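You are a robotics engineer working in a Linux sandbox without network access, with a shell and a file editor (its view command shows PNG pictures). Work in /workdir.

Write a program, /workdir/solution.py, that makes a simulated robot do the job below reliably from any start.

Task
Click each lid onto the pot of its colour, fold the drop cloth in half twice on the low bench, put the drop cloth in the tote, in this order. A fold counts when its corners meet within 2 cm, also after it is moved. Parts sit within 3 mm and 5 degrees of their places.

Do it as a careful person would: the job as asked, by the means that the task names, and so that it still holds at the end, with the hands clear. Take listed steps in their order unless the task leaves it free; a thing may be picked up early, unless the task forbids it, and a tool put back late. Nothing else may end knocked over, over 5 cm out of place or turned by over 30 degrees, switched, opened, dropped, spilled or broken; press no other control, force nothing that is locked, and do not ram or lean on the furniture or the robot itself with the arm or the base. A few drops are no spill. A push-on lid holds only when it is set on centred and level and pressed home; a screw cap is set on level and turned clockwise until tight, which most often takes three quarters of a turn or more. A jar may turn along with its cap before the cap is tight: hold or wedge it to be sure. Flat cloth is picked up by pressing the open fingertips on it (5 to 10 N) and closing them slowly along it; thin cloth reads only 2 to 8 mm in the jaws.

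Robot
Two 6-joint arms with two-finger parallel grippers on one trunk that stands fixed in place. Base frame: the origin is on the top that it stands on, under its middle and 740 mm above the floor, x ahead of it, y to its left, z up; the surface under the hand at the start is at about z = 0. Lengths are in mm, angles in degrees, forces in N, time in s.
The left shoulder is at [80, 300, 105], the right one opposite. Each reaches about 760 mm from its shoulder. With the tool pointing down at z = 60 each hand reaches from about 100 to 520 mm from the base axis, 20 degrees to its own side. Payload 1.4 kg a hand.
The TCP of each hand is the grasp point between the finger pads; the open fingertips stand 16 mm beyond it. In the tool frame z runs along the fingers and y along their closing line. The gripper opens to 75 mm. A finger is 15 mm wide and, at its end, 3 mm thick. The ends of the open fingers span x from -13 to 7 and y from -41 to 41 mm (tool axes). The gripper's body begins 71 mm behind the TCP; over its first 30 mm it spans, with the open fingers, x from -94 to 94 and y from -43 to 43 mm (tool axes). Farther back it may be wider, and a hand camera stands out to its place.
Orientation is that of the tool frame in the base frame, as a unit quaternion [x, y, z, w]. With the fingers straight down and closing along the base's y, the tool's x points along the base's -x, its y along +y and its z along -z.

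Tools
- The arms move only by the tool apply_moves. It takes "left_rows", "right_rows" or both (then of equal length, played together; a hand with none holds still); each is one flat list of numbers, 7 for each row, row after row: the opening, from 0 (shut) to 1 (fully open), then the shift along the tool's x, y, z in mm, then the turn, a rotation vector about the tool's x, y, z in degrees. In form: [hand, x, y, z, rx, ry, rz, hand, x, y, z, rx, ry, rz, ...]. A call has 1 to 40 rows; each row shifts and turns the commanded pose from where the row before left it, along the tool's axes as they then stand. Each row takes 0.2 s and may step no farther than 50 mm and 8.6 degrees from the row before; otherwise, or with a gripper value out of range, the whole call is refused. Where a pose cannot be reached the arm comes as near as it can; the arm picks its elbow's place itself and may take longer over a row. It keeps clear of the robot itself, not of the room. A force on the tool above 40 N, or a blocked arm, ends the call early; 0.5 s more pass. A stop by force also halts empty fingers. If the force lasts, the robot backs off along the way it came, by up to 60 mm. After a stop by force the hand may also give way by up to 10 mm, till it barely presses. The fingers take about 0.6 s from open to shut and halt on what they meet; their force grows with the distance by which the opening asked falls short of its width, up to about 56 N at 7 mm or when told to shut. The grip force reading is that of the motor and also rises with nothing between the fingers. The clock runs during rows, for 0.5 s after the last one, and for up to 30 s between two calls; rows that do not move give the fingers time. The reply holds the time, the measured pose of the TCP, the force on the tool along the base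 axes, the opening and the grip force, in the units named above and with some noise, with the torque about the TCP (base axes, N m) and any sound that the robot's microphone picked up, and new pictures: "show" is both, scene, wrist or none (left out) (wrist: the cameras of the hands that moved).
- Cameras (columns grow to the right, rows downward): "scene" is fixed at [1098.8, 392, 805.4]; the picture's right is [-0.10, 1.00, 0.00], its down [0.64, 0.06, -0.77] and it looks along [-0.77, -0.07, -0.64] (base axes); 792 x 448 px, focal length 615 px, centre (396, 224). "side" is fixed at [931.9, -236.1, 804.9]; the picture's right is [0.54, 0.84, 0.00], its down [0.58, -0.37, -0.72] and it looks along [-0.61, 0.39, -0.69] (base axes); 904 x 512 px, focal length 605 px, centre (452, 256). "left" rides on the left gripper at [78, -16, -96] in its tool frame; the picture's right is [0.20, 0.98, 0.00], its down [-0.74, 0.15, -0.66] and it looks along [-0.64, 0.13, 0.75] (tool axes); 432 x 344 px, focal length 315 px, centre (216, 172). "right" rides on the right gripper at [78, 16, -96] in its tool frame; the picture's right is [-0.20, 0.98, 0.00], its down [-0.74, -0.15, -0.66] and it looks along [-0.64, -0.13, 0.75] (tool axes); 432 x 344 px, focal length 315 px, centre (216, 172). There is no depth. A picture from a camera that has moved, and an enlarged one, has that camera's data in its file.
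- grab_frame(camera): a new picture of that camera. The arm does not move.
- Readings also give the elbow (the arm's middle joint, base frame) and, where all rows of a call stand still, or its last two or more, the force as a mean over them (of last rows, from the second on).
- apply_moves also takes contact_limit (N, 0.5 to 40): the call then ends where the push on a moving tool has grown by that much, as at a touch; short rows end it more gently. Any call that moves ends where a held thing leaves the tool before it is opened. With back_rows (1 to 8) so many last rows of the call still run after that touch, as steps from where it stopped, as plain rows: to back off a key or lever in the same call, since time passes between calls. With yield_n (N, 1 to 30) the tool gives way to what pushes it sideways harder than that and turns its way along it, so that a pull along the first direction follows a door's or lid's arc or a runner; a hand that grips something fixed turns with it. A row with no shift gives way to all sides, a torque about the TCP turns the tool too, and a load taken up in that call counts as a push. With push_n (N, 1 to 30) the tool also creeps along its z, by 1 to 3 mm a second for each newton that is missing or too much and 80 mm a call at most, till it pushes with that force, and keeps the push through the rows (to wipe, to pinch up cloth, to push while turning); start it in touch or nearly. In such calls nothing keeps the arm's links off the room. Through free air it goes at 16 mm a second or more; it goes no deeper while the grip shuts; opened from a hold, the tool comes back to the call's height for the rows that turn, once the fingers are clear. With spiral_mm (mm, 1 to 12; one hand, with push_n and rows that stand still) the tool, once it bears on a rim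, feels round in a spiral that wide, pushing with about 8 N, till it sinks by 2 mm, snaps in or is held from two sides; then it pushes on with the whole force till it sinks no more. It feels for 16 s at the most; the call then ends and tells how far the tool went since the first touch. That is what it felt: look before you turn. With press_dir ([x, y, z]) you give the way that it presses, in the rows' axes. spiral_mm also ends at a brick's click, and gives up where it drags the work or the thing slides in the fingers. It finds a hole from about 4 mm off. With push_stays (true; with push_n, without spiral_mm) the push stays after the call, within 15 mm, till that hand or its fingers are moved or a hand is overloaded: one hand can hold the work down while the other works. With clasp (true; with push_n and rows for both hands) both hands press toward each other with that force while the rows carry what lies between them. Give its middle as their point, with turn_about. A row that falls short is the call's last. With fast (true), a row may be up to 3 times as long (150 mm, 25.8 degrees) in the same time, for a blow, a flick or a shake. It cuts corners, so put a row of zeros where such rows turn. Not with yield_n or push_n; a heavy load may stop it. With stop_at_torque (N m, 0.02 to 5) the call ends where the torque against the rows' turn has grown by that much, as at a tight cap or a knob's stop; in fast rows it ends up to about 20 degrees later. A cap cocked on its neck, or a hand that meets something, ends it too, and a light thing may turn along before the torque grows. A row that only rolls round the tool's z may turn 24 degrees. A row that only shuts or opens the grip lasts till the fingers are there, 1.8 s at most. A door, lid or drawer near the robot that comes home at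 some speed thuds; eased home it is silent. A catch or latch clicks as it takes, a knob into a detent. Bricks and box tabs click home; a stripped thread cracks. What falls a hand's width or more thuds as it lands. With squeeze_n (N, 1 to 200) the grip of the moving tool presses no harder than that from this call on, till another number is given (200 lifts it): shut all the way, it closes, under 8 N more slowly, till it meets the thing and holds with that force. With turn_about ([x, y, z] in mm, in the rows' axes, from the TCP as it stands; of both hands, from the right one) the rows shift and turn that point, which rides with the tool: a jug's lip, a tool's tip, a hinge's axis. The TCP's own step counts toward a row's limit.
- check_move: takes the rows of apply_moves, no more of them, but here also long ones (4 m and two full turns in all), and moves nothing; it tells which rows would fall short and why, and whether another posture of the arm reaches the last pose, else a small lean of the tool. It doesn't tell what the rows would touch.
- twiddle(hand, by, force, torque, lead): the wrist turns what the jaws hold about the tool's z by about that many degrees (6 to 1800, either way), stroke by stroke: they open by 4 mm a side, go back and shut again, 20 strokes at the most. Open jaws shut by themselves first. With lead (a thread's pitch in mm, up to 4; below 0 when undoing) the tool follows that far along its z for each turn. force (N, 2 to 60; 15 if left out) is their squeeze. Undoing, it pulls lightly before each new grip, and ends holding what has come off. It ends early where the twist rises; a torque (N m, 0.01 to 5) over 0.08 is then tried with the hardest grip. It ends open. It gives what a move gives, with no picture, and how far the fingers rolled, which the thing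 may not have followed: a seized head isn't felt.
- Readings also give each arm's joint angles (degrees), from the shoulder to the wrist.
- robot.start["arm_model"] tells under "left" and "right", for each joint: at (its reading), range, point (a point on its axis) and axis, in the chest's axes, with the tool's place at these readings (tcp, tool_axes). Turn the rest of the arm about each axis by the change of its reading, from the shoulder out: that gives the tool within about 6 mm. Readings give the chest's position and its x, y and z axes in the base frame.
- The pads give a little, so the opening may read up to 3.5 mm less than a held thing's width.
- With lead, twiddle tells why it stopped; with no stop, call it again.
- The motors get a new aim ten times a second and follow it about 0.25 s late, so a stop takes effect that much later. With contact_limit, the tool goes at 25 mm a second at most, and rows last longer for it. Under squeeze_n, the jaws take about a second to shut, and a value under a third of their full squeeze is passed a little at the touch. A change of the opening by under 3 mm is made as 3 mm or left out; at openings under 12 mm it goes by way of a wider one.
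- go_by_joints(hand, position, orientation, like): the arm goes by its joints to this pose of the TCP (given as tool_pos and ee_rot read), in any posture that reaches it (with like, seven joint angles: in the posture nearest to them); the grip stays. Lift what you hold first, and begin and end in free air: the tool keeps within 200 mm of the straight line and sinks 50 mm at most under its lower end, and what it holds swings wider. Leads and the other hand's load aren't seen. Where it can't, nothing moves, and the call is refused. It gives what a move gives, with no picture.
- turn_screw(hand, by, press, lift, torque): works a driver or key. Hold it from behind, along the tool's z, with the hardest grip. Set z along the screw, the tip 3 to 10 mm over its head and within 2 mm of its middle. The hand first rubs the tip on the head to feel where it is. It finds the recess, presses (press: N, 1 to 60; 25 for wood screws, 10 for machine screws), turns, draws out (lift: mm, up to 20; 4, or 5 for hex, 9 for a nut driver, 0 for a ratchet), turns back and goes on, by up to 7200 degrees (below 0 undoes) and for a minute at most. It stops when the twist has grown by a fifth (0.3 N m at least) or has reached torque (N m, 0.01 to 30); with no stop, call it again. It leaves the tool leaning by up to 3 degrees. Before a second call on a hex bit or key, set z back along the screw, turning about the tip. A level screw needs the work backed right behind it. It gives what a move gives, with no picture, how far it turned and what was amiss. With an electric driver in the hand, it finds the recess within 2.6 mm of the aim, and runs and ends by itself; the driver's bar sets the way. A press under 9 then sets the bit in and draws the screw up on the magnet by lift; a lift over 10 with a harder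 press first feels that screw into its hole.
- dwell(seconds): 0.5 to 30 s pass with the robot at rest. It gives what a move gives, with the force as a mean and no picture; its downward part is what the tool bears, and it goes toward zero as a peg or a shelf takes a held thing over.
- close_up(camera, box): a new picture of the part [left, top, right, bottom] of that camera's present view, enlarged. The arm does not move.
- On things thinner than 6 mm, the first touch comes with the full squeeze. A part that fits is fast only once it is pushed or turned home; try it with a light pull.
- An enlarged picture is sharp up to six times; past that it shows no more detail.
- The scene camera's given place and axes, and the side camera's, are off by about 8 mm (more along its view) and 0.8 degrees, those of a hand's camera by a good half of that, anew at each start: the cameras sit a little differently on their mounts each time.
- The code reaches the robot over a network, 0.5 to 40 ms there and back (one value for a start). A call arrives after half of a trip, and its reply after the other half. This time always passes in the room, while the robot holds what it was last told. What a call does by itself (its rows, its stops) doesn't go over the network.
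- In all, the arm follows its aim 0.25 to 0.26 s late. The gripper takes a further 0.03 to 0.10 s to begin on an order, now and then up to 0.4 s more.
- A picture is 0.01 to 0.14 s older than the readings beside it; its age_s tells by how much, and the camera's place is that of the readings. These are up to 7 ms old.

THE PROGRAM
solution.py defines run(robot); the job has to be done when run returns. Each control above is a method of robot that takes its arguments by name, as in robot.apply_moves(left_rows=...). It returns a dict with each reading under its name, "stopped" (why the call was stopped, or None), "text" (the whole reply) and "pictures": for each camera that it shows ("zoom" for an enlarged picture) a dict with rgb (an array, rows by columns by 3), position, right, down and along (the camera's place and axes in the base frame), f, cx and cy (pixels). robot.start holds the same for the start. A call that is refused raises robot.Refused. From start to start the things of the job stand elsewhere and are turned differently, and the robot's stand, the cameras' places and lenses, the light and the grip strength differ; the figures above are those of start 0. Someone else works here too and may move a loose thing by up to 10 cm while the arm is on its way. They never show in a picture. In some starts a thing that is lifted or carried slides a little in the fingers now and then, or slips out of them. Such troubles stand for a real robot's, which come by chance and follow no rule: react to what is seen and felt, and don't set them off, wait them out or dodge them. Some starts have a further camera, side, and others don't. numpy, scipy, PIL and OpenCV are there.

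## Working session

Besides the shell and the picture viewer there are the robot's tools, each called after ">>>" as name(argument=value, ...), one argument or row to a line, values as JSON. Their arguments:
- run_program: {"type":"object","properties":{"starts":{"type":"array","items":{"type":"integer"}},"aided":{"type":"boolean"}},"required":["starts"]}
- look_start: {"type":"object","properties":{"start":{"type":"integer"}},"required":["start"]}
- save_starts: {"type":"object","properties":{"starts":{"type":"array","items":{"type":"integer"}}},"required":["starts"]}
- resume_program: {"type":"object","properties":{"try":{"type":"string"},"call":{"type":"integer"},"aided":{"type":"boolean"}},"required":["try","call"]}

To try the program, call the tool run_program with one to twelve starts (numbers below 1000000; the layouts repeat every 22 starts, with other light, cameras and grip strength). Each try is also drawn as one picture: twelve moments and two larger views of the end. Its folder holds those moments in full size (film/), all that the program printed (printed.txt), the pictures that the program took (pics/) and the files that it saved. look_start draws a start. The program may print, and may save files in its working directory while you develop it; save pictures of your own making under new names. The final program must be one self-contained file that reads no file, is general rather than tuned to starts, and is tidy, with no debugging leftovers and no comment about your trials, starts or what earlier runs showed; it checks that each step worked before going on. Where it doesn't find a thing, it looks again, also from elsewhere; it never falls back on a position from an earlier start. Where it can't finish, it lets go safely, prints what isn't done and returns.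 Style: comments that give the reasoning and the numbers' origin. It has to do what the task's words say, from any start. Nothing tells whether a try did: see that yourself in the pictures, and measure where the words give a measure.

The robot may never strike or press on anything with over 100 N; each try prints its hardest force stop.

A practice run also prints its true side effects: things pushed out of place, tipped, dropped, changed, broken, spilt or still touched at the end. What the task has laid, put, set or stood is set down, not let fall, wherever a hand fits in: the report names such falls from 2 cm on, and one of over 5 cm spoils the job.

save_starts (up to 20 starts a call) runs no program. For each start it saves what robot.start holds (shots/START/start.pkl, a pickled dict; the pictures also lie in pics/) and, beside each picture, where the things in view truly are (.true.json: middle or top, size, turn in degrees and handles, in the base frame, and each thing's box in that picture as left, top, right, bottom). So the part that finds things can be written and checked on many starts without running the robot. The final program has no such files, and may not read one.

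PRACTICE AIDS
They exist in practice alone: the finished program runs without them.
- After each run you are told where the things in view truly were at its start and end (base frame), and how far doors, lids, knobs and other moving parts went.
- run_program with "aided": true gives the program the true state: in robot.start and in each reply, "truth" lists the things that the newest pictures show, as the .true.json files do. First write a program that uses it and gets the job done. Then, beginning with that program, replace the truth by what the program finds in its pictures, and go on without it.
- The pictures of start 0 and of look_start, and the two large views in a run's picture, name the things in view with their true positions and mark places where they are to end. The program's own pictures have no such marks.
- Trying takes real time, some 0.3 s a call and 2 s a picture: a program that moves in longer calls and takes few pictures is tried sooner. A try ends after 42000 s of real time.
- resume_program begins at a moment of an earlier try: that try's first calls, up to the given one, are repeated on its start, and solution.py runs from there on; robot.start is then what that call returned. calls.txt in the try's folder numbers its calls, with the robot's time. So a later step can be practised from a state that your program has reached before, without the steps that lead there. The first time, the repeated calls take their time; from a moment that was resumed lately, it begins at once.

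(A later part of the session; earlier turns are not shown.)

```bash
cd /workdir && cat src/f_hands.py src/g_chart.py
```

```text
# ----------------------------------------------------------------------------
# Handling cloth: where the fingertips go matters, the hand's attitude less
# ----------------------------------------------------------------------------

def posture(arm, tip, wish, seed, rounds=4):
    """Joint angles near the seed that bring the fingertips there, with the tool's axes as
    near to the wish as the joints' ranges let them be."""
    q = seed.copy()
    low, high = arm.ends(9 * DEG)
    high[2] = 45 * DEG  # bent further, the elbow brings the hand too near the arm's foot
    for _ in range(rounds):
        points, axes, tool = arm.chain(q)
        at = points[6] + tool @ TIP
        excess = np.clip(q, low, high) - q
        # Weights in mm per radian: attitude, joint ends, size of the step.
        slopes = np.vstack([np.cross(axes, at - points[:6]).T, 8 * axes.T,
                            np.diag(40.0 * (excess != 0)), 6 * np.eye(6)])
        misfit = np.r_[tip - at, 8 * to_rotvec(wish @ tool.T), 40 * excess, np.zeros(6)]
        step = np.linalg.lstsq(slopes, misfit, rcond=None)[0]
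        q += step / max(1, np.abs(step).max() / (4 * DEG))
    return q


def through(stops, count):
    """So many points on each leg of the way through these stops."""
    return np.vstack([np.linspace(a, b, count + 1)[1:] for a, b in zip(stops, stops[1:])])


def yaw_of(tool):
    """The yaw of tool_axes."""
    return heading(tool[..., 1]) - np.pi / 2


def shortfall(value, wanted, least):
    """A cost that grows as a value falls below what is wanted; endless below the least."""
    return np.where(value < least, np.inf, np.maximum(wanted - value, 0))


class Layer:
    """Cloth that lies anywhere on the bench up to this height."""

    def __init__(self, height):
        self.height = height

    def distance(self, points):
        return points[..., 2] - self.height


class Drape:
    """Cloth that hangs from a hand."""

    def __init__(self, tip):
        self.tip = tip

    def distance(self, points):
        return post_distance(points, self.tip, 45, self.tip[2] - 20)


class Hands(LidFitter):
    # -- planning -------------------------------------------------------------

    def from_front(self, points):
        """How far these places lie from the bench's front edge, 230 mm beyond the board's middle."""
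        return self.board_pose[0][0] + 230 - points[..., 0]

    def room(self, points):
        """How far these places lie from all that stands on the bench, and from its front edge."""
        # The board is 310 by 170 mm. What stands on it keeps 15 mm from its edge.
        middle, yaw = self.board_pose
        above, points = points[..., 2] > 25, at_height(points, 0)
        gaps = [box_distance(points, middle, yaw, [155, 85, 999]) + 15 * above,
                self.from_front(points), points[..., 0] + 60, norm(points) - 60]
        gaps += [box_distance(points, at_height(arm.base, 0), 0, [45, 105, 999])
                 for arm in self.arms]
        gaps += [norm(points - at_height(lid.place, 0)) - Lid.RADIUS for lid in self.lids.values()]
        if self.tote:
            gaps.append(box_distance(points, self.tote.place, heading(self.tote.axes[:, 0]),
                                     np.r_[Tote.HALF, 999]))
        return np.min(gaps, 0)

    def room_for_fingers(self, places, tools, opening):
        return np.minimum(*(self.room(places + side * (opening / 2 + 4) * tools[..., 1])
                            for side in (-1, 1)))

    def strain_aloft(self, arm, tips):
        """The cost of holding the fingertips at these places (N, 3) in the air."""
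        leans = np.arange(0, 121, 12)
        tools = tool_axes(heading(tips - arm.base)[:, None] + 0 * leans, leans * DEG)
        q = arm.for_tip(tips[:, None], tools)
        cost = shortfall(arm.room_in_joints(q) / DEG, 20, 8) / 2 + leans / 60
        q = q[np.arange(len(q)), cost.argmin(1)]
        return (cost.min(1) + shortfall(self.clearance(arm, q, 0), 45, 15) / 10
                + shortfall(norm((tips - arm.base)[:, :2]), 270, 205) / 20)

    def strain_at_bench(self, arm, places, yaws, spread=30, both_ways=False, opening=50,
                        fence=None, alone=False):
        """For each place the cost and the tool axes of the easiest way to touch it, facing
        within so many degrees of its yaw (or, both ways, of the opposite one). A fence is the
        way from there to where the other hand will be."""
        places, yaws = np.atleast_2d(places), np.atleast_1d(yaws)
        single = len(places) == 1
        off, back, lean = grid(np.arange(-spread, spread + 1, 5 if single else 15),
                               np.arange(1 + both_ways), np.arange(-20, 41, 5 if single else 10))
        tools = tool_axes(yaws[:, None] + (off + 180 * back) * DEG, lean * DEG + 0 * yaws[:, None])
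        q = np.array([arm.for_tip(places[:, None] + up * UP, tools) for up in (0, 45)])
        cost = shortfall(arm.room_in_joints(q).min(0) / DEG, 14, 4)
        cost += np.abs(lean - 8) / 8 + np.abs(off) / 5 + 4 * back
        cost += shortfall(self.room_for_fingers(places[:, None], tools, opening), 25, 10) / 3
        if fence is not None:
            spheres, fence = arm.hand_bulk(opening), np.atleast_2d(fence)[:, None]
            bulge = ((unit(fence)[..., None, :] @ tools)[..., 0, :] @ (spheres[:, :3] - TIP).T
                     + spheres[:, 3]).max(-1)
            cost += shortfall(norm(fence) / 2 - bulge, 32, 20) / 2
        rows, best = np.arange(len(places))[:, None], np.argsort(cost)[:, :150 if single else 5]
        q, cost = q[:, rows, best], cost[rows, best]
        cost += shortfall(self.clearance(arm, q[0], opening, touch=30), 25, 4) / 3
        if single and not alone:
            cost += shortfall(self.gap_between(arm, q).min(0), 35, 8) / 3
        return cost.min(1), tools[rows[:, 0], best[rows[:, 0], cost.argmin(1)]]

    def plan_touch(self, arm, place, yaw, **options):
        cost, tools = self.strain_at_bench(arm, place, yaw, **options)
        if np.isinf(cost[0]):
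            raise Trouble(f"the cloth lies out of the {arm.name} hand's reach")
        return tools[0]

    # -- moving ---------------------------------------------------------------

    def tip_path(self, arm, tips, wish=None):
        """A joint path along these fingertip places. The attitude goes over to a new wish,
        and as the hand rises to fingers that point outward, which reach highest."""
        # The wrist cannot hold the hand up right in front of its own foot.
        out = (tips - arm.base) * [1, 1, 0]
        tips = tips + unit(out) * np.maximum(np.minimum(215, 120 + tips[:, 2] / 2) - norm(out), 0)[:, None]
        old, arm.wish = arm.wish, arm.wish if wish is None else wish
        lows = pose_line((UP, old), (UP, arm.wish), len(tips) + 1)[1][1:]
        highs = tool_axes(heading(tips - arm.base), 70 * DEG + 0 * tips[:, 2])
        share = np.clip((tips[:, 2:] - 130) / 380, 0, 1)
        path = [arm.q]
        for tip, axes in zip(tips, lows @ from_rotvec(to_rotvec(lows.swapaxes(1, 2) @ highs) * share)):
            path.append(posture(arm, tip, axes, path[-1]))
        place, tool = arm.forward(np.array(path[1:]))
        if norm(place + tool @ TIP - tips).max() > 15:
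            raise Trouble(f"the {arm.name} arm cannot reach")

    def carry(self, ways, wishes=None, speed=150.0, rest=0, ease=(2, 3)):
        """Moves these arms' fingertips together through their stops."""
        paths = {arm: self.tip_path(arm, through([arm.tip, *stops], max(4, 48 // len(stops))),
                                    (wishes or {}).get(arm)) for arm, stops in ways.items()}
        arm = next(iter(paths))
        note('carry', {a.name: ways[a][-1] for a in ways}, 'gap', self.gap_between(arm, paths[arm], paths.get(self.other(arm))).min(), 'clear', [int(self.clearance(a, paths[a], touch=60).min()) for a in paths])
        if not self.follow(paths, speed, rest, ease):
            raise Trouble(f"the cloth was not carried through: {self.stop}")

    def among(self, cloth, move):
        """Makes a free move that also keeps off the cloth."""
        things, self.things = self.things, self.things + cloth
        try:
            return move()
        finally:
            self.things = things

    def look_at(self, arm, target, yaw, cloth, distance=270):
        """A picture of a place from about that far, as steep as can be, facing about this way;
        None if the camera cannot get there."""
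        off, lean, far = grid(np.arange(-90, 91, 15), np.arange(-25, 46, 10),
                              np.arange(220, 461, 40))
        tools, mount = tool_axes(yaw + off * DEG, lean * DEG), self.mounts[arm]
        sight = tools @ (mount.ray(mount.size * [0.5, 0.28]) @ mount.tool)
        q = arm.inverse(target - far[:, None] * sight - tools @ mount.mount[0], tools)
        cost = np.abs(off) / 12 + np.abs(far - distance) / 30 + 12 * (1 + sight[:, 2])
        cost += shortfall(arm.room_in_joints(q) / DEG, 12, 4)

        def go():
            free = np.flatnonzero(self.is_free(arm, q, 20))
            for k in free[np.argsort(cost[free])][:8]:
                path = self.route(arm, q[k])
                if path is not None and self.follow({arm: path}, 260):
                    return self.hand_shot(arm)
            return None

        return self.among(cloth, go)

    def squeeze_on(self, arm, place, tool, force=7.0):
        """From just above: presses the open fingertips on the cloth and shuts them slowly."""
        self.straight(arm, place + 7 * UP - tool @ TIP, tool, speed=50, rest=1)
        self.settle(arm, place + 6 * UP, 3, 3)
        self.dip(arm, arm.tip[2] - place[2])
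        rest = arm.aim
        self.bear(arm, -force * UP, rest)
        note('pressed', arm.tip - place, self.reply[arm.name + '_force'], 'level', np.arcsin(arm.pose[1][2, 1]) / DEG)
        # The press reads 14 N at most. More means that a finger stands on something.
        if self.reply[arm.name + "_force"][2] > 18:
            self.bear(arm, 0 * UP, rest, 2)
            return False
        # Under squeeze_n the jaws shut slowly, and then keep squeezing as the cloth gives.
        # Rows that stand quite still would each wait for the fingers.
        stir = np.outer(np.arange(8) % 2, np.eye(6)[5]) * 0.3 * DEG
        if not self.send({arm: arm.aim + stir}, {arm: np.zeros(8)}, squeeze_n=50):
            self.bear(arm, -force * UP, rest)
            self.send({arm: [arm.aim] * 2}, squeeze_n=50)
        self.bear(arm, 0 * UP, rest, 2)
        arm.wish = tool
        note('shut', arm.tip - place, arm.opening, arm.squeeze)
        return arm.opening >= 0.6  # empty jaws read 0, a single layer about 1.5 mm


# ----------------------------------------------------------------------------
# Seeing the cloth on the bench
# ----------------------------------------------------------------------------

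HEM = 9.0  # a dark stitch line runs this far inside each edge


class Corner:
    """A corner of the cloth's outline; inward is the heading of its bisector."""

    def __init__(self, place, inward):
        self.place, self.inward = at_height(place, 1.0), inward
        self.angle = 90 * DEG
        self.straight = 0.0  # the share of the worse edge that lies on a line
        self.hems = np.zeros(2)  # how dark the stitch lines are, right and left

    def edge(self, side):
        """The way along the right (-1) or left (1) edge, and the way out over it."""
        way = self.inward + side * self.angle / 2
        return along(way), along(way + side * np.pi / 2)

    @property
    def square(self):
        return abs(self.angle - 90 * DEG) < 14 * DEG and self.straight > 0.6

    @property
    def flat(self):
        """Only a true corner that lies about flat shows the stitch line along both edges."""
        return self.hems.min() > 0.012 and 55 < self.angle / DEG < 115 and self.straight > 0.45

    @property
    def likely(self):
        """Worth a closer look; from afar the stitches are faint."""
        return self.flat or self.square and (self.hems.min() > 0 or self.hems.max() > 0.03)

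    def __repr__(self):
        return 'Corner(%s in %.0f angle %.0f straight %.2f hems %s)' % (self.place[:2], self.inward / DEG, self.angle / DEG, self.straight, self.hems * 100)


class Chart:
    """A square of the bench as seen from above, drawn from one picture."""

    def __init__(self, shot, centre, half, room, step=1.0, z=1.0):
        self.shot, self.step = shot, step
        count = len(np.arange(-half, half + 1, step))
        self.places = square_round(centre, half, step, z).reshape(count, count, 3)
        # Things up to the pots' and the tote's height may stand in the line of sight.
        way = shot.place - self.places
        self.seen = shot.sees(self.places)
        for up in (0, 30, 62):
            self.seen &= room(self.places + way * up / way[..., 2:]) > 4
        blur = max(0.6, 0.5 * step / shot.mm_per_pixel(centre))
        rgb = cv2.GaussianBlur(shot.rgb.astype(np.float32), (0, 0), blur)
        red, self.light, blue = (np.log(shot.sample(rgb[..., c], self.places) + 6) for c in range(3))
        # Cloth that faces up is about 0.25 paler than the wood. The weight of red is the one
        # at which the warm sun and its shadows cancel.
        self.pale = blue - 0.75 * red
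        self.pale -= self.level_of_wood()
        self.cloth = np.clip((self.pale - 0.05) / 0.12, 0, 1) * self.seen

    def level_of_wood(self):
        """A plane through the commonest low values; sheen and lens shade tilt it."""
        if self.seen.sum() < 200:
            return 0.0
        offsets = (self.places - self.places.mean((0, 1)))[..., :2] / 100
        terms = np.dstack([offsets, np.ones(self.seen.shape)])
        level = np.percentile(self.pale[self.seen], 30)
        for _ in range(5):
            wood = self.seen & (np.abs(self.pale - level) < 0.08)
            a = terms[wood]
            level = terms @ np.linalg.solve(a.T @ a + np.diag([0.03, 0.03, 1e-6]) * (len(a) + 1),
                                            a.T @ self.pale[wood])
        return level

    def at(self, image, points):
        index = (np.asarray(points) - self.places[0, 0]) / self.step
        return map_coordinates(image, [index[..., 0], index[..., 1]], float, order=1)

    def corner_fits(self, places, headings, length=40):
        """How well right angles at these places, facing these ways, part cloth from wood."""
        fits = []
        for way in headings:
            sides = []
            for side in (-1, 1):
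                ahead, out = Corner(UP, way).edge(side)
                inner = np.arange(7, length, 4)[:, None] * ahead - 3.5 * out
                outer = np.arange(-9, length, 4)[:, None] * ahead + 4 * out
                inside, outside = (self.at(self.cloth, places[:, None] + strip).mean(1)
                                   for strip in (inner, outer))
                unseen = 1 - self.at(self.seen, places[:, None] + outer).mean(1)
                sides.append(inside - outside - 0.6 * unseen)
            fits.append(np.minimum(*sides))
        return np.array(fits)

    def stack(self, expected, reach):
        """The outline's corner where several layers lie on each other, or None."""
        places = square_round(expected.place, reach, 1.5, 1.0)
        headings = expected.inward + np.arange(-21, 22, 3) * DEG
        fits = self.corner_fits(places, headings, 56)
        way, k = np.nonzero(fits > fits.max() - 0.06)
        corner = Corner(places[k].mean(0), headings[way].mean())
        for k, side in enumerate((-1, 1)):
            corner.hems[k] = self.stitches(corner, side, np.arange(5, 24, 0.5)).max()
        note('stack', fits.max(), corner, 'expected', expected.place)
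        return corner if fits.max() > 0.45 else None

    def corners(self, near, reach, inward, spread):
        """The corners within reach of a place that face about this way, the best first."""
        rim = cv2.morphologyEx((self.cloth > 0.5).astype(np.uint8), cv2.MORPH_GRADIENT,
                               np.ones((5, 5), np.uint8)) > 0
        rim &= self.seen & (norm((self.places - near)[..., :2]) < reach)
        every = max(1, round(2 / self.step))
        places = self.places[::every, ::every][rim[::every, ::every]]
        headings = inward + np.arange(-spread, spread + DEG, 8 * DEG)
        fits = self.corner_fits(places, headings)
        found = []
        while fits.size and fits.max() > 0.45 and len(found) < 4:
            way, k = np.unravel_index(fits.argmax(), fits.shape)
            found.append(self.refine(Corner(places[k], headings[way])))
            fits[:, norm(places - places[k]) < 22] = 0
        return sorted(found, key=lambda c: (c.flat, c.square), reverse=True)

    def refine(self, corner):
        """Lays the corner's two edges on the steepest steps from cloth to wood."""
        lengths = np.arange(5, 46, 1.5)
        for reach in (6, 3):
            steps = np.arange(-reach - 2, reach + 2.1, 0.5)
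            lines, shares = [], []
            for side in (-1, 1):
                ahead, out = corner.edge(side)
                points = corner.place + lengths[:, None, None] * ahead + steps[:, None] * out
                pale = self.at(self.pale, points)
                drop = pale[:, :-6] - pale[:, 6:]
                found = steps[3:-3][drop.argmax(1)]
                seen = self.at(self.seen, points).min(1) > 0.9
                sharp = seen & (drop.max(1) > 0.06)
                weights, line = sharp.astype(float), np.zeros(2)
                terms = np.c_[np.ones(len(lengths)), lengths / 25]
                for _ in range(4):
                    weighted = terms.T * weights
                    line = np.linalg.solve(weighted @ terms + 0.02 * np.eye(2), weighted @ found)
                    weights = sharp / (1 + (found - terms @ line) ** 2)
                shares.append((weights > 0.35).sum() / max(seen.sum(), 14))
                lines.append((corner.place + line[0] * out, unit(ahead + line[1] / 25 * out)))
            (a, right), (b, left) = lines
            shift = np.linalg.solve(np.c_[right[:2], -left[:2]], (b - a)[:2])[0]
            corner.place, corner.inward = a + shift * right, heading(right + left)
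            corner.angle, corner.straight = np.arccos(right @ left), min(shares)
        for k, side in enumerate((-1, 1)):
            corner.hems[k] = self.stitches(corner, side, HEM + np.arange(-2, 2.1, 0.5)).max()
        return corner

    def stitches(self, corner, side, insets):
        """How much darker than their two sides lines at these insets from an edge are."""
        ahead, out = corner.edge(side)
        points = (corner.place + np.arange(12, 46, 1.5)[:, None, None] * ahead
                  - insets[:, None] * out)
        apart = max(2.0, 2.2 * self.shot.mm_per_pixel(corner.place)) * out
        middle, *sides = (self.at(self.light, points + k * apart) for k in (0, -1, 1))
        seen = self.at(self.seen, points).min(1) > 0.9
        if seen.sum() < 6:
            return 0 * insets
        return np.median((np.minimum(*sides) - middle)[seen], axis=0)

    def top_corner(self, corner, reach=45):
        """Where layers lie on each other at this corner: the place of the top one's corner, or
        None. Its stitch lines make the innermost dark angle."""
        apart = max(2.0, 2.2 * self.shot.mm_per_pixel(corner.place))
        apexes = square_round(corner.place + HEM * np.sqrt(2) * along(corner.inward), reach, 1.0, 1.0)
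        headings = corner.inward + np.arange(-18, 19, 3) * DEG
        fits = []
        for way in headings:
            sides = []
            for side in (-1, 1):
                ahead, out = Corner(corner.place, way).edge(side)
                middle, *flanks = (self.at(self.light, self.places + k * apart * out) for k in (0, -1, 1))
                darkness = (np.minimum(*flanks) - middle) * self.seen
                line = apexes[:, None] + np.arange(2, 34, 2.0)[:, None] * ahead
                sides.append(np.percentile(self.at(darkness, line), 30, axis=1))
            fits.append(np.minimum(*sides))
        fits = np.array(fits)
        way, k = np.nonzero(fits > max(0.012, 0.4 * fits.max()))
        if not len(k):
            return None
        inner = apexes[k] @ along(corner.inward)
        best = np.where(inner > inner.max() - 4, fits[way, k], 0).argmax()
        note('top', fits.max() * 100, fits[way[best], k[best]] * 100, (headings[way[best]] - corner.inward) / DEG)
        return apexes[k[best]] - HEM * np.sqrt(2) * along(headings[way[best]])

    def disc(self, radius):
        return cv2.getStructuringElement(cv2.MORPH_ELLIPSE, (2 * round(radius / self.step) + 1,) * 2)

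    def silhouette(self):
        """Where crumpled cloth hides the wood, and where that can be told. Its shaded sides
        are not pale, but sharp edges enclose them. The wood's grain runs along y."""
        smooth = cv2.GaussianBlur(self.pale, (0, 0), 1.5 / self.step)
        slope_x, slope_y = np.gradient(smooth, self.step)
        slope = np.hypot(0.5 * slope_x, slope_y)
        sure = cv2.erode(self.seen.astype(np.uint8), self.disc(5)) > 0
        grain = np.median(slope[sure]) if sure.any() else 0
        mask = sure & ((slope > max(0.012, 5 * grain)) | (smooth > 0.13))
        mask = cv2.morphologyEx(mask.astype(np.uint8), cv2.MORPH_CLOSE, self.disc(6))
        mask = cv2.erode(binary_fill_holes(mask).astype(np.uint8), self.disc(2))
        return cv2.morphologyEx(mask, cv2.MORPH_OPEN, self.disc(4)), sure


def cloth_places(charts):
    """The largest patch that most of these charts show as cloth. What stands high above the
    bench falls on other places in each view, and is voted out."""
    masks, sure = np.array([chart.silhouette() for chart in charts]).swapaxes(0, 1)
    cloth = (masks & sure).sum(0) > 0.6 * sure.sum(0)
    labels = cv2.connectedComponents(cv2.dilate(cloth.astype(np.uint8), charts[0].disc(8)))[1]
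    largest = np.bincount(labels[cloth], minlength=1).argmax()
    return charts[0].places[cloth & (labels == largest)]
```

```bash
cd /workdir && cat src/a_core.py
```

```text
import itertools
from contextlib import suppress
from functools import cached_property

import cv2
import numpy as np
from scipy.ndimage import binary_fill_holes, map_coordinates
from scipy.spatial.transform import Rotation

# ----------------------------------------------------------------------------
# Geometry (mm and radians; base frame, the bench top is z = 0)
# ----------------------------------------------------------------------------

DEG = np.pi / 180
UP = np.array([0.0, 0.0, 1.0])
DOWN = np.diag([-1.0, 1.0, -1.0])  # tool axes: fingers down, closing along y


class Trouble(Exception):
    """A step has not worked; the text says why."""


def unit(v):
    v = np.asarray(v, float)
    return v / np.maximum(np.linalg.norm(v, axis=-1, keepdims=True), 1e-9)


def norm(v):
    return np.linalg.norm(v, axis=-1)


def turn(axis, angle):
    """Rotation matrices about coordinate axis 0, 1 or 2."""
    angle = np.asarray(angle, float)
    i, j = (axis + 1) % 3, (axis + 2) % 3
    m = np.zeros(angle.shape + (3, 3))
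    m[..., axis, axis] = 1
    m[..., i, i] = m[..., j, j] = np.cos(angle)
    m[..., j, i] = np.sin(angle)
    m[..., i, j] = -np.sin(angle)
    return m


def from_rotvec(v):
    return Rotation.from_rotvec(v).as_matrix()


def to_rotvec(m):
    return Rotation.from_matrix(m).as_rotvec()


def heading(v):
    v = np.asarray(v, float)
    return np.arctan2(v[..., 1], v[..., 0])


def along(angle):
    """Level unit vectors with these headings."""
    angle = np.asarray(angle, float)
    return np.stack([np.cos(angle), np.sin(angle), 0 * angle], -1)


def wrap(angle):
    return (angle + np.pi) % (2 * np.pi) - np.pi


def at_height(p, z):
    p = np.asarray(p, float)
    return np.stack([p[..., 0], p[..., 1], z + 0 * p[..., 0]], -1)


def tool_axes(yaw, lean=0.0, swing=0.0):
    """The hand turned by yaw about the vertical, its tips leant ahead about the
    closing line and swung sideways."""
    return turn(2, yaw) @ turn(1, -np.asarray(lean, float)) @ turn(0, swing) @ DOWN


def grid(*axes):
    return [a.ravel() for a in np.meshgrid(*axes, indexing="ij")]


def box_corners(centre, half):
    signs = np.array(list(itertools.product((-1, 1), repeat=3)))
    return np.asarray(centre, float) + signs * half


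class Unknown:
    """Numbers for the pictures to settle: what is expected, and how far off they may be."""

    def __init__(self, give, expected=0.0):
        self.give = np.array(give, float)
        self.expected = np.zeros(len(give)) + expected
        self.value = self.expected.copy()


class View:
    """A picture with its pinhole camera; axes has the rows right, down, along."""

    def __init__(self, picture):
        self.rgb = picture["rgb"]
        self.size = np.array(self.rgb.shape[1::-1])
        self.f = picture["f"]
        self.centre = np.array([picture["cx"], picture["cy"]]) - 0.5
        u, _, v = np.linalg.svd([picture["right"], picture["down"], picture["along"]])
        self.told = np.array(picture["position"], float), u @ v
        self.place, self.axes = self.told

    def pixel(self, points):
        q = (np.asarray(points, float) - self.place) @ self.axes.T
        return self.centre + self.f * q[..., :2] / np.maximum(q[..., 2:], 1.0)

    def ray(self, pixels):
        xy = (np.asarray(pixels, float) - self.centre) / self.f
        return unit(np.concatenate([xy, np.ones_like(xy[..., :1])], -1) @ self.axes)

    def on_level(self, pixels, z):
        d = self.ray(pixels)
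        return self.place + d * ((z - self.place[2]) / np.minimum(d[..., 2], -1e-3))[..., None]

    def shows(self, points, border=2):
        u = self.pixel(points)
        return np.all((u > border) & (u < self.size - 1 - border), -1)

    def sample(self, image, points):
        """The image's values at these places in the room, 0 outside the picture."""
        u = self.pixel(points)
        return map_coordinates(image, [u[..., 1], u[..., 0]], order=1)

    def mm_per_pixel(self, point):
        return norm(point - self.place) / self.f


# ----------------------------------------------------------------------------
# One arm: kinematics, the error of its readings, its bulk
# ----------------------------------------------------------------------------

# Link sizes from robot.start["arm_model"]. The six angles are base yaw, shoulder,
# elbow, wrist pitch, wrist swing and roll, all 0 with the upper arm upright and
# the fingers down.
SHOULDER_OUT, UPPER_ARM, FOREARM, WRIST_DROP = 20.0, 264.0, np.array([245.0, 0, 60]), 74.0
WRIST_TO_TCP = np.array([44.0, 0, 166.3])
TIP = np.array([3.0, 0, 16])  # middle of the fingers' ends, tool axes
JAW = 75.0
# Joint springs in N mm per radian, from motor torque over lag when pressing.
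STIFFNESS = np.array([80.0, 80, 80, 10, 10, 10]) * 1000
BACKLASH = 0.25 * DEG  # of the base joint, behind its encoder
USUAL_POSTURE = np.array([0, 22, -10, -12, 0, 0]) * DEG


class Arm:
    def __init__(self, name, reply):
        self.name = name
        self.side = 1 if name == "left" else -1
        yaw = sorted([148 * self.side, -173 * self.side])
        # The elbow is kept 19 degrees short of straight, where the arm is singular.
        self.low = np.array([yaw[0], -88, -57, -178, -88, -118]) * DEG
        self.high = np.array([yaw[1], 118, 85, -2, 88, 118]) * DEG
        # Found by the survey: joint offsets (6), their slopes over the angle (6), the shift (3)
        # and turn (3) of the camera on its mount, and the TCP's error in the usual posture (3).
        # That error is small however large the offsets are, so they shift the base against it.
        self.errors = Unknown(np.repeat([3 * DEG, 0.7 * DEG, 5, 0.5 * DEG, 5], [6, 6, 3, 3, 3]))
        self.lever = np.zeros((3, 6))
        self.lever = self.jacobian(USUAL_POSTURE, self.forward(USUAL_POSTURE)[0])
        self.blur = 6.0  # how far the fingers may be from where its camera expects them
        self.local = np.zeros(6)  # what the latest close look adds to the error model
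        self.slack = 0.0
        self.read(reply)
        self.aim = self.reading.copy()  # what the motors are told
        self.lead = np.zeros(6)  # the part of the aim that only overcomes friction
        self.grip = min(self.opening / JAW, 1.0)
        self.wish = DOWN  # the tool's axes while it carries cloth, as far as the joints allow
        self.hold = None  # how it holds the cloth
        self.dropped = self.base  # where it last let go of the cloth

    @property
    def drift(self):
        return self.errors.value[18:] - self.lever @ self.errors.value[:6]

    @property
    def base(self):
        return self.drift + [60, 300 * self.side, 105]

    def read(self, reply):
        place = reply[self.name + "_tool_pos"] + self.drift
        axes = Rotation.from_quat(reply[self.name + "_ee_rot"]).as_matrix()
        self.reading = self.inverse(place, axes, clip=True)
        self.opening = reply[self.name + "_opening"]
        self.squeeze = reply[self.name + "_gripper_force"]

    def chain(self, q):
        """Points on the six joints and the TCP, the joints' axes, and the tool's axes."""
        q = np.asarray(q, float)
        r1 = turn(2, q[..., 0])
        r2 = r1 @ turn(1, q[..., 1])
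        r3 = r2 @ turn(1, q[..., 2])
        r4 = r3 @ turn(1, q[..., 3])
        r5 = r4 @ turn(0, q[..., 4])
        tool = r5 @ turn(2, q[..., 5]) @ DOWN
        base = self.base
        shoulder = base + SHOULDER_OUT * r1[..., 0]
        elbow = shoulder + UPPER_ARM * r2[..., 2]
        pitch = elbow + r3 @ FOREARM
        wrist = pitch - WRIST_DROP * r4[..., 2]
        points = [base + 0 * wrist, shoulder, elbow, pitch, wrist, wrist,
                  wrist + tool @ WRIST_TO_TCP]
        axes = [r1[..., 2], r1[..., 1], r1[..., 1], r1[..., 1], r4[..., 0], r5[..., 2]]
        return np.stack(points, -2), np.stack(axes, -2), tool

    def forward(self, q):
        points, _, tool = self.chain(q)
        return points[..., 6, :], tool

    def inverse(self, place, tool, clip=False):
        """Joint angles, elbow up, for TCP poses; NaN where the arm is too short."""
        wrist = place - tool @ WRIST_TO_TCP - self.base
        yaw = heading(wrist)
        m = turn(2, -yaw) @ tool @ DOWN
        pitch = np.arctan2(m[..., 0, 2], m[..., 2, 2])
        out = norm(wrist[..., :2]) - SHOULDER_OUT + WRIST_DROP * np.sin(pitch)
        up = wrist[..., 2] + WRIST_DROP * np.cos(pitch)
        fore = norm(FOREARM)
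        cos = (out ** 2 + up ** 2 - UPPER_ARM ** 2 - fore ** 2) / (2 * UPPER_ARM * fore)
        bend = np.arccos(np.clip(cos, -1, 1))
        if not clip:
            bend = np.where(np.abs(cos) > 1, np.nan, bend)
        shoulder = np.arctan2(out, up) - np.arctan2(fore * np.sin(bend),
                                                    UPPER_ARM + fore * np.cos(bend))
        elbow = bend - np.arctan2(FOREARM[0], FOREARM[2])
        return np.stack([yaw, shoulder, elbow, pitch - shoulder - elbow,
                         np.arcsin(np.clip(-m[..., 1, 2], -1, 1)),
                         np.arctan2(m[..., 1, 0], m[..., 1, 1])], -1)

    def for_tip(self, tip, tool):
        return self.inverse(tip - tool @ TIP, tool)

    def true_angles(self, reading):
        offset, slope = self.errors.value[:12].reshape(2, 6)
        return reading + offset + slope * (reading - USUAL_POSTURE)

    def read_angles(self, q):
        offset, slope = self.errors.value[:12].reshape(2, 6)
        return (q - self.local - offset + slope * USUAL_POSTURE) / (1 + slope)

    @property
    def q(self):
        """Where the links truly are."""
        return self.true_angles(self.reading) + self.local - [self.slack, 0, 0, 0, 0, 0]

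    @property
    def pose(self):
        return self.forward(self.q)

    @property
    def tip(self):
        place, tool = self.pose
        return place + tool @ TIP

    def ends(self, margin):
        """The lowest and the highest true angles that leave the joints this margin."""
        return self.true_angles(self.low + margin), self.true_angles(self.high - margin)

    def room_in_joints(self, q):
        """The least angle to a joint's end; negative where q is out of reach."""
        reading = self.read_angles(q)
        room = np.minimum(reading - self.low, self.high - reading).min(-1)
        return np.where(np.isnan(room), -1.0, room)

    def friction(self, q):
        """How far each joint trails a slow aim. Measured by moving to and fro: the
        shoulder's share grows with the arm's reach, as its load does."""
        reach = norm((self.chain(q)[0][..., 3, :] - self.base)[..., :2])
        trail = np.zeros(np.shape(q)) + [0.2, 0, 0.8, 0.8, 0.9, 0.8]
        trail[..., 1] = np.clip(reach / 500 + 0.3, 0.5, 1.4)
        return trail * DEG

    def jacobian(self, q, point):
        points, axes, _ = self.chain(q)
        return np.cross(axes, point - points[:6]).T

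    def hand_bulk(self, opening):
        """Spheres (x, y, z, radius; tool axes) that fill fingers, body and camera."""
        spheres = [(78, -16 * self.side, -100, 17), (40, -8 * self.side, -110, 10),
                   (-44, 0, -105, 34), (-44, 0, -150, 34)]
        for sign in (-1, 1):
            # A finger is a wedge: (z, its two edges in x, its thickness).
            for z, back, front, thick in ((14.5, 0, 5, 3), (6, -6, 5, 5), (-4, -13, 4, 7),
                                          (-18, -23, 2, 11), (-35, -36, -2, 18),
                                          (-55, -62, -8, 26)):
                for x in (back, front):
                    spheres.append((x, sign * (opening + thick) / 2, z, thick / 2))
            spheres += [(x, sign * y, -80, 13) for x in (-80, -45, -10)
                        for y in (20, max(40, opening / 2 + 22))]
        return np.array(spheres, float)

    def bulk(self, q, opening=None):
        """Centres and radii of spheres that fill the arm; the links' come first."""
        points, axes, tool = self.chain(q)
        shoulder, elbow, pitch, wrist = (points[..., i, :] for i in (1, 2, 3, 4))
        links = [shoulder + (elbow - shoulder) * t for t in (0, 0.25, 0.5, 0.75, 1)]
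        links += [elbow + (pitch - elbow) * t for t in (0.25, 0.5, 0.75, 1)]
        links += [wrist, wrist + 50 * axes[..., 4, :]]
        hand = self.hand_bulk(self.grip * JAW if opening is None else opening)
        placed = points[..., 6:, :] + hand[:, :3] @ np.swapaxes(tool, -1, -2)
        radii = np.r_[50, 40, 40, 42, 52, 45, 42, 42, 48, 36, 36, hand[:, 3]]
        return np.concatenate([np.stack(links, -2), placed], -2), radii


LINK_SPHERES = 11
# The spheres of Arm.bulk in convex groups: links, the hand's body, then the two fingers.
ARM_PARTS = [np.r_[0:5], np.r_[4:9], np.r_[8:11], np.r_[9:11, 13:15, 27:33, 45:51],
             np.r_[11:13], np.r_[15:27], np.r_[33:45]]
```

```bash
cd /workdir && cat src/b_motion.py; cat dev/devtools.py; cat dev/ks.py; cat runs/050_start4/notes.txt | cut -c1-260
```

```text
# ----------------------------------------------------------------------------
# Moving the arms
# ----------------------------------------------------------------------------

ROW_SHIFT, ROW_TURN = 49.0, 8.4 * DEG  # just under what apply_moves allows


def joint_line(q0, q1):
    steps = int(np.abs(q1 - q0).max() / (1.5 * DEG)) + 2
    return np.linspace(q0, q1, steps)


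def pose_line(pose0, pose1, steps=None):
    """Places and tool axes on the straight way between two poses."""
    (p0, r0), (p1, r1) = pose0, pose1
    rotvec = to_rotvec(r0.T @ r1)
    steps = steps or int(max(norm(p1 - p0) / 5, norm(rotvec) / (1.5 * DEG))) + 2
    t = np.linspace(0, 1, steps)[:, None]
    return p0 + (p1 - p0) * t, r0 @ from_rotvec(rotvec * t)


def box_distance(points, centre, yaw, half):
    local = np.abs((points - centre) @ turn(2, yaw)) - half
    return norm(np.maximum(local, 0)) + np.minimum(local.max(-1), 0)


def post_distance(points, centre, radius, top):
    """Distance to an upright cylinder that stands on the bench."""
    out = norm(points[..., :2] - centre[:2]) - radius
    up = points[..., 2] - top
    return np.hypot(np.maximum(out, 0), np.maximum(up, 0)) + np.minimum(np.maximum(out, up), 0)


class Mover:
    """Plays paths of true joint angles, and knows what the arms may run into."""

    def __init__(self, robot):
        self.robot = robot
        self.reply = robot.start
        self.left, self.right = Arm("left", robot.start), Arm("right", robot.start)
        self.arms = (self.left, self.right)
        self.things = []  # each has a method distance(points)
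        self.sounds = ""
        self.stop = None  # why the last move was cut short

    def other(self, arm):
        return self.right if arm is self.left else self.left

    # -- clearance ------------------------------------------------------------

    def clearance(self, arm, q, opening=None, ignore=(), touch=0.0):
        """The arm's least gap to the things, the bench and the robot's fixed parts. The
        fingertips' gap to the bench counts as wider by touch."""
        q = np.nan_to_num(q)
        centres, radii = arm.bulk(q, opening)
        gap = centres[..., 2] + touch * (radii < 6)
        for thing in self.things:
            if thing not in ignore:
                gap = np.minimum(gap, thing.distance(centres))
        # The trunk is a post on a foot. A higher bench with bottles stands behind it. The
        # radii include the 25 mm or so by which check_move keeps off the robot's own parts.
        origin = np.zeros(3)
        gap = np.minimum(gap, post_distance(centres, origin, 85, 115))
        gap = np.minimum(gap, post_distance(centres, origin, 50, 1500))
        gap = np.minimum(gap, centres[..., 0] + 140)
        gap = np.minimum(gap, post_distance(centres, self.other(arm).base, 75, 170))
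        own = post_distance(centres[..., LINK_SPHERES:, :], arm.base, 78, 170)
        upper = norm(centres[..., LINK_SPHERES:, None, :] - centres[..., None, 1:4, :])
        own = np.minimum(own, upper.min(-1) - 62)
        # The two spheres at the shoulder never leave the arm's own foot.
        return np.minimum((gap - radii)[..., 2:].min(-1), (own - radii[LINK_SPHERES:]).min(-1))

    def gap_between(self, arm, q, q_other=None):
        """The least gap between this arm at q and the other one."""
        other = self.other(arm)
        a, ra = arm.bulk(np.nan_to_num(q))
        b, rb = other.bulk(other.q if q_other is None else np.nan_to_num(q_other))
        keep = (ra > 8) | (ra < 2)  # the fingers' middles add nothing here
        d = norm(a[..., keep, None, :] - b[..., None, keep, :]) - ra[keep, None] - rb[keep]
        return d.min((-1, -2)) - 30  # the robot refuses to bring its arms nearer

    def is_free(self, arm, q, gap=15.0, **options):
        q = np.asarray(q)
        free = np.atleast_1d(arm.room_in_joints(q) > 2.5 * DEG)
        q = np.atleast_2d(q)
        if free.any():
            free[free] = self.clearance(arm, q[free], **options) > gap
        if free.any():
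            free[free] = self.gap_between(arm, q[free]) > 15
        return free

    # -- playing rows ---------------------------------------------------------

    def send(self, aims, grips=None, **options):
        """Takes each arm's aims, one a row. False if the robot stopped on the way."""
        count = len(next(iter(aims.values())))
        poses = {arm: arm.forward(np.vstack([arm.aim, aims[arm]])) for arm in aims}
        rows = {arm: [] for arm in aims}
        stride = 3 if options.get("fast") else 1
        for k in range(count):
            steps = {arm: (p[k + 1] - p[k], to_rotvec(r[k].T @ r[k + 1]))
                     for arm, (p, r) in poses.items()}
            parts = int(max(max(norm(shift) / ROW_SHIFT, norm(rotvec) / ROW_TURN)
                            for shift, rotvec in steps.values()) / stride) + 1
            for arm, (shift, rotvec) in steps.items():
                if grips and arm in grips:
                    arm.grip = float(np.clip(grips[arm][k], 0, 1))
                for i in range(parts):
                    axes = poses[arm][1][k] @ from_rotvec(rotvec * i / parts)
                    rows[arm].append([arm.grip, *(shift @ axes / parts), *(rotvec / parts / DEG)])
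        for first in range(0, len(next(iter(rows.values()))), 40):
            try:
                self.take(self.robot.apply_moves(**options, **{
                    arm.name + "_rows": np.round(rows[arm][first:first + 40], 4).ravel().tolist()
                    for arm in rows}))
                short = "out of reach" in self.reply["text"]
                self.stop = self.reply["stopped"] or ("out of reach" if short else None)
            except self.robot.Refused as refusal:
                self.stop = str(refusal)
                note('refused', refusal)
            if self.stop:
                for arm in aims:
                    self.reset_aim(arm)
                return False
        for arm in aims:
            arm.aim = np.array(aims[arm][-1])
        return True

    def reset_aim(self, arm):
        """After a stop the robot's own aim is unknown. Going to where the hand is sets it."""
        try:
            self.take(self.robot.go_by_joints(
                hand=arm.name, position=self.reply[arm.name + "_tool_pos"],
                orientation=self.reply[arm.name + "_ee_rot"]))
        except self.robot.Refused:
            pass
        arm.aim, arm.lead = arm.reading.copy(), np.zeros(6)

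    def take(self, reply):
        self.reply = reply
        self.sounds += " ".join(line for line in reply["text"].split("\n") if "heard" in line)
        for arm in self.arms:
            arm.read(reply)

    def follow(self, paths, speed=180.0, rest=0, ease=(2, 3)):
        """Plays paths of true joint angles (of equal length) together, at this speed of
        the TCP in mm/s, easing in and out over so many rows. Each joint's aim leads by its
        friction."""
        cost = 0
        for arm, path in paths.items():
            if arm.room_in_joints(path).min() < min(arm.room_in_joints(arm.q), 0) - 0.5 * DEG:
                raise Trouble(f"the {arm.name} arm cannot reach")
            place, tool = arm.forward(path)
            angle = norm(to_rotvec(np.swapaxes(tool[:-1], 1, 2) @ tool[1:]))
            angle = np.maximum(angle, np.abs(np.diff(path, axis=0)).max(1) / 1.5)
            cost = np.maximum(cost, np.maximum(norm(np.diff(place, axis=0)) / (0.2 * speed),
                                               angle / (DEG * np.clip(speed / 25, 3, 7.5))))
        cost = np.r_[0, np.cumsum(cost + 1e-9)]
        rows = np.arange(1, int(cost[-1] + sum(ease) / 2) + 1)
        pace = np.minimum(1, np.minimum(rows / ease[0], rows[::-1] / ease[1]))
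        marks = np.cumsum(pace) / pace.sum() * cost[-1]
        aims = {}
        for arm, path in paths.items():
            wanted = arm.read_angles(np.stack([np.interp(marks, cost, j) for j in path.T], 1))
            trail = arm.friction(wanted)
            trail[:, 0] += BACKLASH
            now = arm.reading - [arm.slack, 0, 0, 0, 0, 0]
            # What friction does not explain of the present lag is sag; it holds nearby.
            sag = np.clip(arm.aim - arm.reading - arm.lead, -1.5 * DEG, 1.5 * DEG)
            leads = []
            for step, most in zip(np.diff(np.vstack([now, wanted]), axis=0), trail):
                # The lead builds up over the first half degree of a joint's travel.
                arm.lead = np.clip(arm.lead + 4 * step, -most, most)
                arm.slack = np.clip(arm.slack + 4 * step[0], -BACKLASH, BACKLASH)
                leads.append(arm.lead)
            fade = np.exp(-norm(wanted - now) / (40 * DEG))[:, None]
            aims[arm] = np.clip(wanted + leads + sag * fade, arm.low, arm.high)
            aims[arm] = np.vstack([aims[arm]] + [aims[arm][-1]] * rest)
        return self.send(aims)

    def wait(self, arm, rows=2):
        return self.send({arm: [arm.aim] * rows})

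    def set_jaws(self, openings, rows=1):
        """Brings the jaws of these arms to these widths in so many rows."""
        grips = {arm: np.linspace(arm.grip, width / JAW, rows + 1)[1:]
                 for arm, width in openings.items()}
        return self.send({arm: [arm.aim] * rows for arm in openings}, grips)

    def straight(self, arm, place, tool=None, speed=120.0, rest=0):
        pose = arm.pose
        line = pose_line(pose, (place, pose[1] if tool is None else tool))
        return self.follow({arm: arm.inverse(*line)}, speed, rest)

    def nudge(self, arm, shift):
        """A small, exact shift of the fingertips by the three big joints. A joint that turns
        back must first wind its spring through the friction; that is done in parts, so that
        it does not overshoot."""
        step = np.linalg.solve(arm.jacobian(arm.q, arm.tip)[:, :3], shift)
        step[np.abs(step) < 0.04 * DEG] = 0
        way, most = np.sign(step), arm.friction(arm.q)[:3] + [BACKLASH, 0, 0]
        wound = way * arm.lead[:3] / most
        lead = np.where(way == 0, arm.lead[:3], way * most * np.clip(wound + 0.25, 0.25, 1))
        start, before = arm.aim, arm.reading
        aim = start + np.r_[0.9 * step + lead - arm.lead[:3], 0, 0, 0]
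        played = self.send({arm: [start + (aim - start) * t for t in (0.5, 0.85, 1, 1)]})
        moved = (arm.reading - before)[:3]
        slack = np.clip(arm.slack + moved[0], -BACKLASH, BACKLASH)
        moved[0] -= slack - arm.slack
        arm.slack = slack
        arm.lead[:3] = np.where(way * moved > 0.05 * DEG, way * most,
                                np.clip(lead + 0.9 * step, -most, most))
        return played

    def settle(self, arm, tip, tolerance=1.5, tries=4):
        for _ in range(tries):
            error = tip - arm.tip
            pushing = norm(self.reply[arm.name + "_force"]) > 12
            if norm(error) < tolerance or pushing or not self.nudge(arm, error):
                break

    def bear(self, arm, force, rest_aim, rows=3):
        """Winds the joints' springs so that the fingertips push with just this force. A
        plain shift of the soft arm into the work would also drag it sideways."""
        aim = rest_aim + arm.jacobian(arm.q, arm.tip).T @ force / STIFFNESS
        return self.send({arm: np.linspace(arm.aim, aim, rows + 1)[1:]})

    # -- free travel ----------------------------------------------------------

    def route(self, arm, goal):
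        """A clear path to the goal: the straight one in the joints, or over postures
        with the hand raised and drawn in."""
        start = arm.q

        def wide_enough(gaps, way):
            """25 mm, or near an end of the way as much as is there."""
            ends = np.minimum(gaps[0] + 0.1 * way, max(gaps[-1], 4) + 0.1 * (way[-1] - way))
            return np.all(gaps > np.minimum(25, ends - 4))

        def raised(q, shoulder, elbow):
            pitch = min(-8 * DEG, q[1:4].sum() - (shoulder + elbow) * DEG)
            return np.r_[q[0], shoulder * DEG, elbow * DEG, pitch, 0.5 * q[4], q[5]]

        def lifted(q, by):
            return q - np.array([0, by, by, -by / 2, 0, 0]) * DEG

        options = [[]]
        for by in (6, 12, 20):
            options += [[lifted((start + goal) / 2, by)], [lifted(start, by), lifted(goal, by)]]
        for posture in ((0, -15), (-20, 0), (-35, 15)):
            high = [raised(start, *posture), raised(goal, *posture)]
            options += [high, [lifted(start, 8), *high, lifted(goal, 8)]]
        for vias in options:
            stops = [start, *(np.clip(via, *arm.ends(6 * DEG)) for via in vias), goal]
            path = np.vstack([joint_line(a, b) for a, b in zip(stops, stops[1:])])
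            way = np.r_[0, np.cumsum(norm(np.diff(arm.forward(path)[0], axis=0)))]
            if (wide_enough(self.clearance(arm, path), way)
                    and wide_enough(self.gap_between(arm, path), way)):
                return path
        return None

    def travel(self, arm, goal, speed=240.0, rest=0):
        for _ in range(2):
            path = self.route(arm, goal)
            if path is None:
                raise Trouble(f"no clear way for the {arm.name} arm")
            if self.follow({arm: path}, speed, rest):
                return
        raise Trouble(f"the {arm.name} arm was stopped: {self.stop}")
import pickle, time, traceback, sys, os
np.set_printoptions(precision=1, suppress=True, linewidth=170)
_take = Mover.take
def take(self, reply):
    _take(self, reply)
    extra = [l for l in reply['text'].split('\n') if not any(l.startswith(a) for a in ('clock', 'stops so far', 'left_', 'right_', 'chest', 'left joints', 'right joints', 'pics/', 'picture', 'Picture'))]
    if (extra or reply['stopped']) and not os.environ.get('QUIET'): note('   !', reply['clock'], reply['stopped'], [e[:150] for e in extra])
Mover.take = take
def slim(r):
    return dict(r, pictures={c: dict(p, rgb=int(p['rgb'].sum(dtype=np.int64))) for c, p in r.get('pictures', {}).items()})
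class Recorder:
    def __init__(s, robot):
        s._r = robot; s.start = robot.start; s.Refused = robot.Refused; s.n = 0
        s._f = open('replies.pkl', 'wb'); pickle.dump(('start', {}, slim(robot.start)), s._f); s.truth = robot.start.get('truth')
    def __getattr__(s, name):
        def call(**k):
            r = getattr(s._r, name)(**k); s.n += 1; CALLS[0] = s.n
            pickle.dump((name, k, slim(r)), s._f); s._f.flush()
            if r.get('truth'): s.truth = r['truth']
            return r
        return call
def run(robot):
    main(robot if type(robot).__name__ == 'Replay' else Recorder(robot))
LOG = []
def note(*a):
    line = ' '.join('%.2f' % x if isinstance(x, float) else str(x) for x in a)
    if os.environ.get('QUIET'): return
    if os.path.basename(os.getcwd()) == 'dev': print(line)
    else: open('notes.txt', 'a').write('%d: %s\n' % (CALLS[0], line))
CALLS = [0]
class _P(pickle.Pickler):
    def persistent_id(s, o):
        if isinstance(o, type) and globals().get(o.__name__) is o and o.__module__ == _P.__module__: return o.__name__
        if isinstance(o, Recorder): return 'robot'
def save(m, name='state'):
    m.sightings = []
    for s in [*m.wide.values(), *m.mounts.values()]: s.__dict__.pop('scores', None); s.__dict__.pop('tints', None)
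    _P(open(name + '.pkl', 'wb')).dump(m.__dict__); print('saved', name, 'after own call', CALLS[0])
def load(robot, run, kind, name='state'):
    import glob
    class U(pickle.Unpickler):
        def persistent_load(s, n): return robot if n == 'robot' else globals()[n]
    d = U(open(glob.glob('/workdir/runs/%s*/%s.pkl' % (run, name))[0], 'rb')).load()
    m = kind.__new__(kind); m.__dict__.update(d); return m
def cloth(m, text=''):
    t = [t for t in m.robot.truth if t['name'] == 'drop cloth']
    if not t: print(text, 'cloth not in view'); return None
    c = np.array(t[0]['own_corners']); print(text, 't=%.0f' % m.reply['clock'], c.astype(int).tolist(), 'sides', norm(c - np.roll(c, -1, 0)), 'open', t[0]['lies_open'], 'top', t[0]['top_z']); return c
def peek(m, text='', box=None):
    n = 'side' if 'side' in m.wide else 'scene'
    m.robot.grab_frame(camera=n); return cloth(m, text)
def keep(m, shot, tag=''):
    if os.path.basename(os.getcwd()) == 'dev' or not m.robot.truth: return
    t = [t for t in m.robot.truth if t['name'] == 'drop cloth']
    d = dict(rgb=shot.rgb, place=shot.place, axes=shot.axes, f=shot.f, centre=shot.centre, hidden=np.packbits(shot.hidden > 0), hand=isinstance(shot, HandShot), tag=tag, call=CALLS[0],
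             corners=np.array(t[0]['own_corners']) if t else None, middle=t[0]['centre'] if t else None)
    pickle.dump(d, open('kept.pkl', 'ab'))
"""ks.py RUN regex cols [width]: kept shots whose 'name tag H|F' matches; fixed ones cropped round the cloth"""
from kept import *
import re
cols=int(sys.argv[3]);W=int(sys.argv[4]) if len(sys.argv)>4 else 1700//cols
ims=[]
for s in shots(sys.argv[1]):
    t='%s %s %s'%(s.name,s.tag,'H' if s.hand else 'F')
    if not re.search(sys.argv[2],t): continue
    im=s.rgb
    if not s.hand and s.corners is not None:
        P=np.vstack([s.corners,[s.middle]]);u=s.pixel(P);c=(u.min(0)+u.max(0))/2;h=max(np.ptp(u[:,0])/2,np.ptp(u[:,1])/2/.8)+90/s.mm_per_pixel(P.mean(0));k=W/2/h
        im=cv2.warpAffine(im,np.array([[k,0,W/2-k*c[0]],[0,k,W*.4-k*c[1]]]),(W,int(W*.8)),flags=cv2.INTER_CUBIC)
    else: im=cv2.resize(im,(W,int(W*im.shape[0]/im.shape[1])),interpolation=cv2.INTER_AREA)[:int(W*.8)].copy()
    ims.append(label(im,t[4:-2]))
print(len(ims));sheet(ims,cols,'/workdir/view/a.png')
4: stack 0.79 Corner([219.9  76.7] in 24 angle 90 straight 0.00 hems [11.2  0.7]) expected [226.8  77.3   1. ]
4: pinch left Corner([219.9  76.7] in 24 angle 90 straight 0.00 hems [11.2  0.7]) yaw 21.21 lean 30.00
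7: pressed [-1.8  3.2  1.1] [-1.8, 1.2, 10.4] level 0.99
9: shut [ 0.8 -1.5  1. ] 2.40 58.70
13: stack 0.94 Corner([421.7 -16.9] in 110 angle 90 straight 0.00 hems [5.5 1.1]) expected [442.8 -17.9   1. ]
13: pinch right Corner([421.7 -16.9] in 110 angle 90 straight 0.00 hems [5.5 1.1]) yaw -248.79 lean 15.00
17: pressed [-0.2  0.9  1. ] [-1.6, -2.3, 6.8] level 0.28
19: shut [-0.5  0.9  2.2] 3.40 59.00
22: ## side 222 t=920 [[370, 393, 1], [231, 78, 3], [228, 76, 9], [374, 384, 3]] sides [344   7 340  10] [('l', 1, 11, 2.4, 'r'), ('r', 1, 199, 3.4, 'r')]
22: frame [290.  145.9   0. ] -40.00 cost 11.98
22: carry {'left': array([241.9,  82.6,  62.7]), 'right': array([414.9,   1.2,  63.3])} gap 24.95 clear [32, 26]
25: ## raised t=923 [[366, 382, 1], [230, 81, 66], [227, 79, 70], [370, 373, 3]] sides [336   5 333  10] [('l', 1, 11, 2.4, 'r'), ('r', 1, 199, 3.4, 'r')]
25: carry {'right': array([237.4, 215.5, 342.4]), 'left': array([355.3, 356. , 342.4])} gap -21.80 clear [38, 34]
28: ## hang t=928 [[350, 293, 1], [337, 362, 340], [335, 362, 344], [376, 364, 61]] sides [346   4 285  96] [('l', 1, 17, 2.4, 'r'), ('r', 2, 175, 3.1, 'r')]
28: carry {'right': array([446.8,  39.8, 141.2]), 'left': array([564.7, 180.3, 141.2])} gap 47.55 clear [37, 130]
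29: look back right 11.12 0.85 150 30 -15
31: look back left 33.93 0.00 70 20 25
33: ## half t=936 [[364, 288, 1], [564, 199, 146], [561, 196, 153], [523, 295, 16]] sides [262   8 173 159] [('l', 1, 17, 2.4, 'r'), ('r', 2, 190, 3.1, 'r')]
33: fit 17.00 1 [286.6 194.5   0. ] [0. 0. 0.] -42.00
33: laid [-33.9 -26.1] [35.1 34.9] sags [30. 30.]
33: carry {'right': array([300.2, 126.9, 367.8]), 'left': array([408.4, 255.9, 362. ])} gap 55.02 clear [86, 146]
34: carry {'right': array([214.9, 188.7, 367.8]), 'left': array([332.8, 329.1, 362. ])} gap 83.40 clear [25, 110]
37: ## hang t=944 [[285, 272, 15], [315, 335, 359], [314, 335, 362], [353, 338, 81]] sides [351   3 283 115] [('l', 1, 18, 2.4, 'r'), ('r', 2, 175, 3.1, 'r')]
37: carry {'right': array([424.3,  13. , 166.6]), 'left': array([542.2, 153.5, 160.8])} gap 57.64 clear [26, 109]
38: look back right 12.16 0.81 150 20 -25
40: look back left 31.42 0.26 90 0 15
```

```bash
cd /workdir/dev && python3 ks.py 050 '(side|raised|hang|half).* F' 4 430
```

```text
10
```

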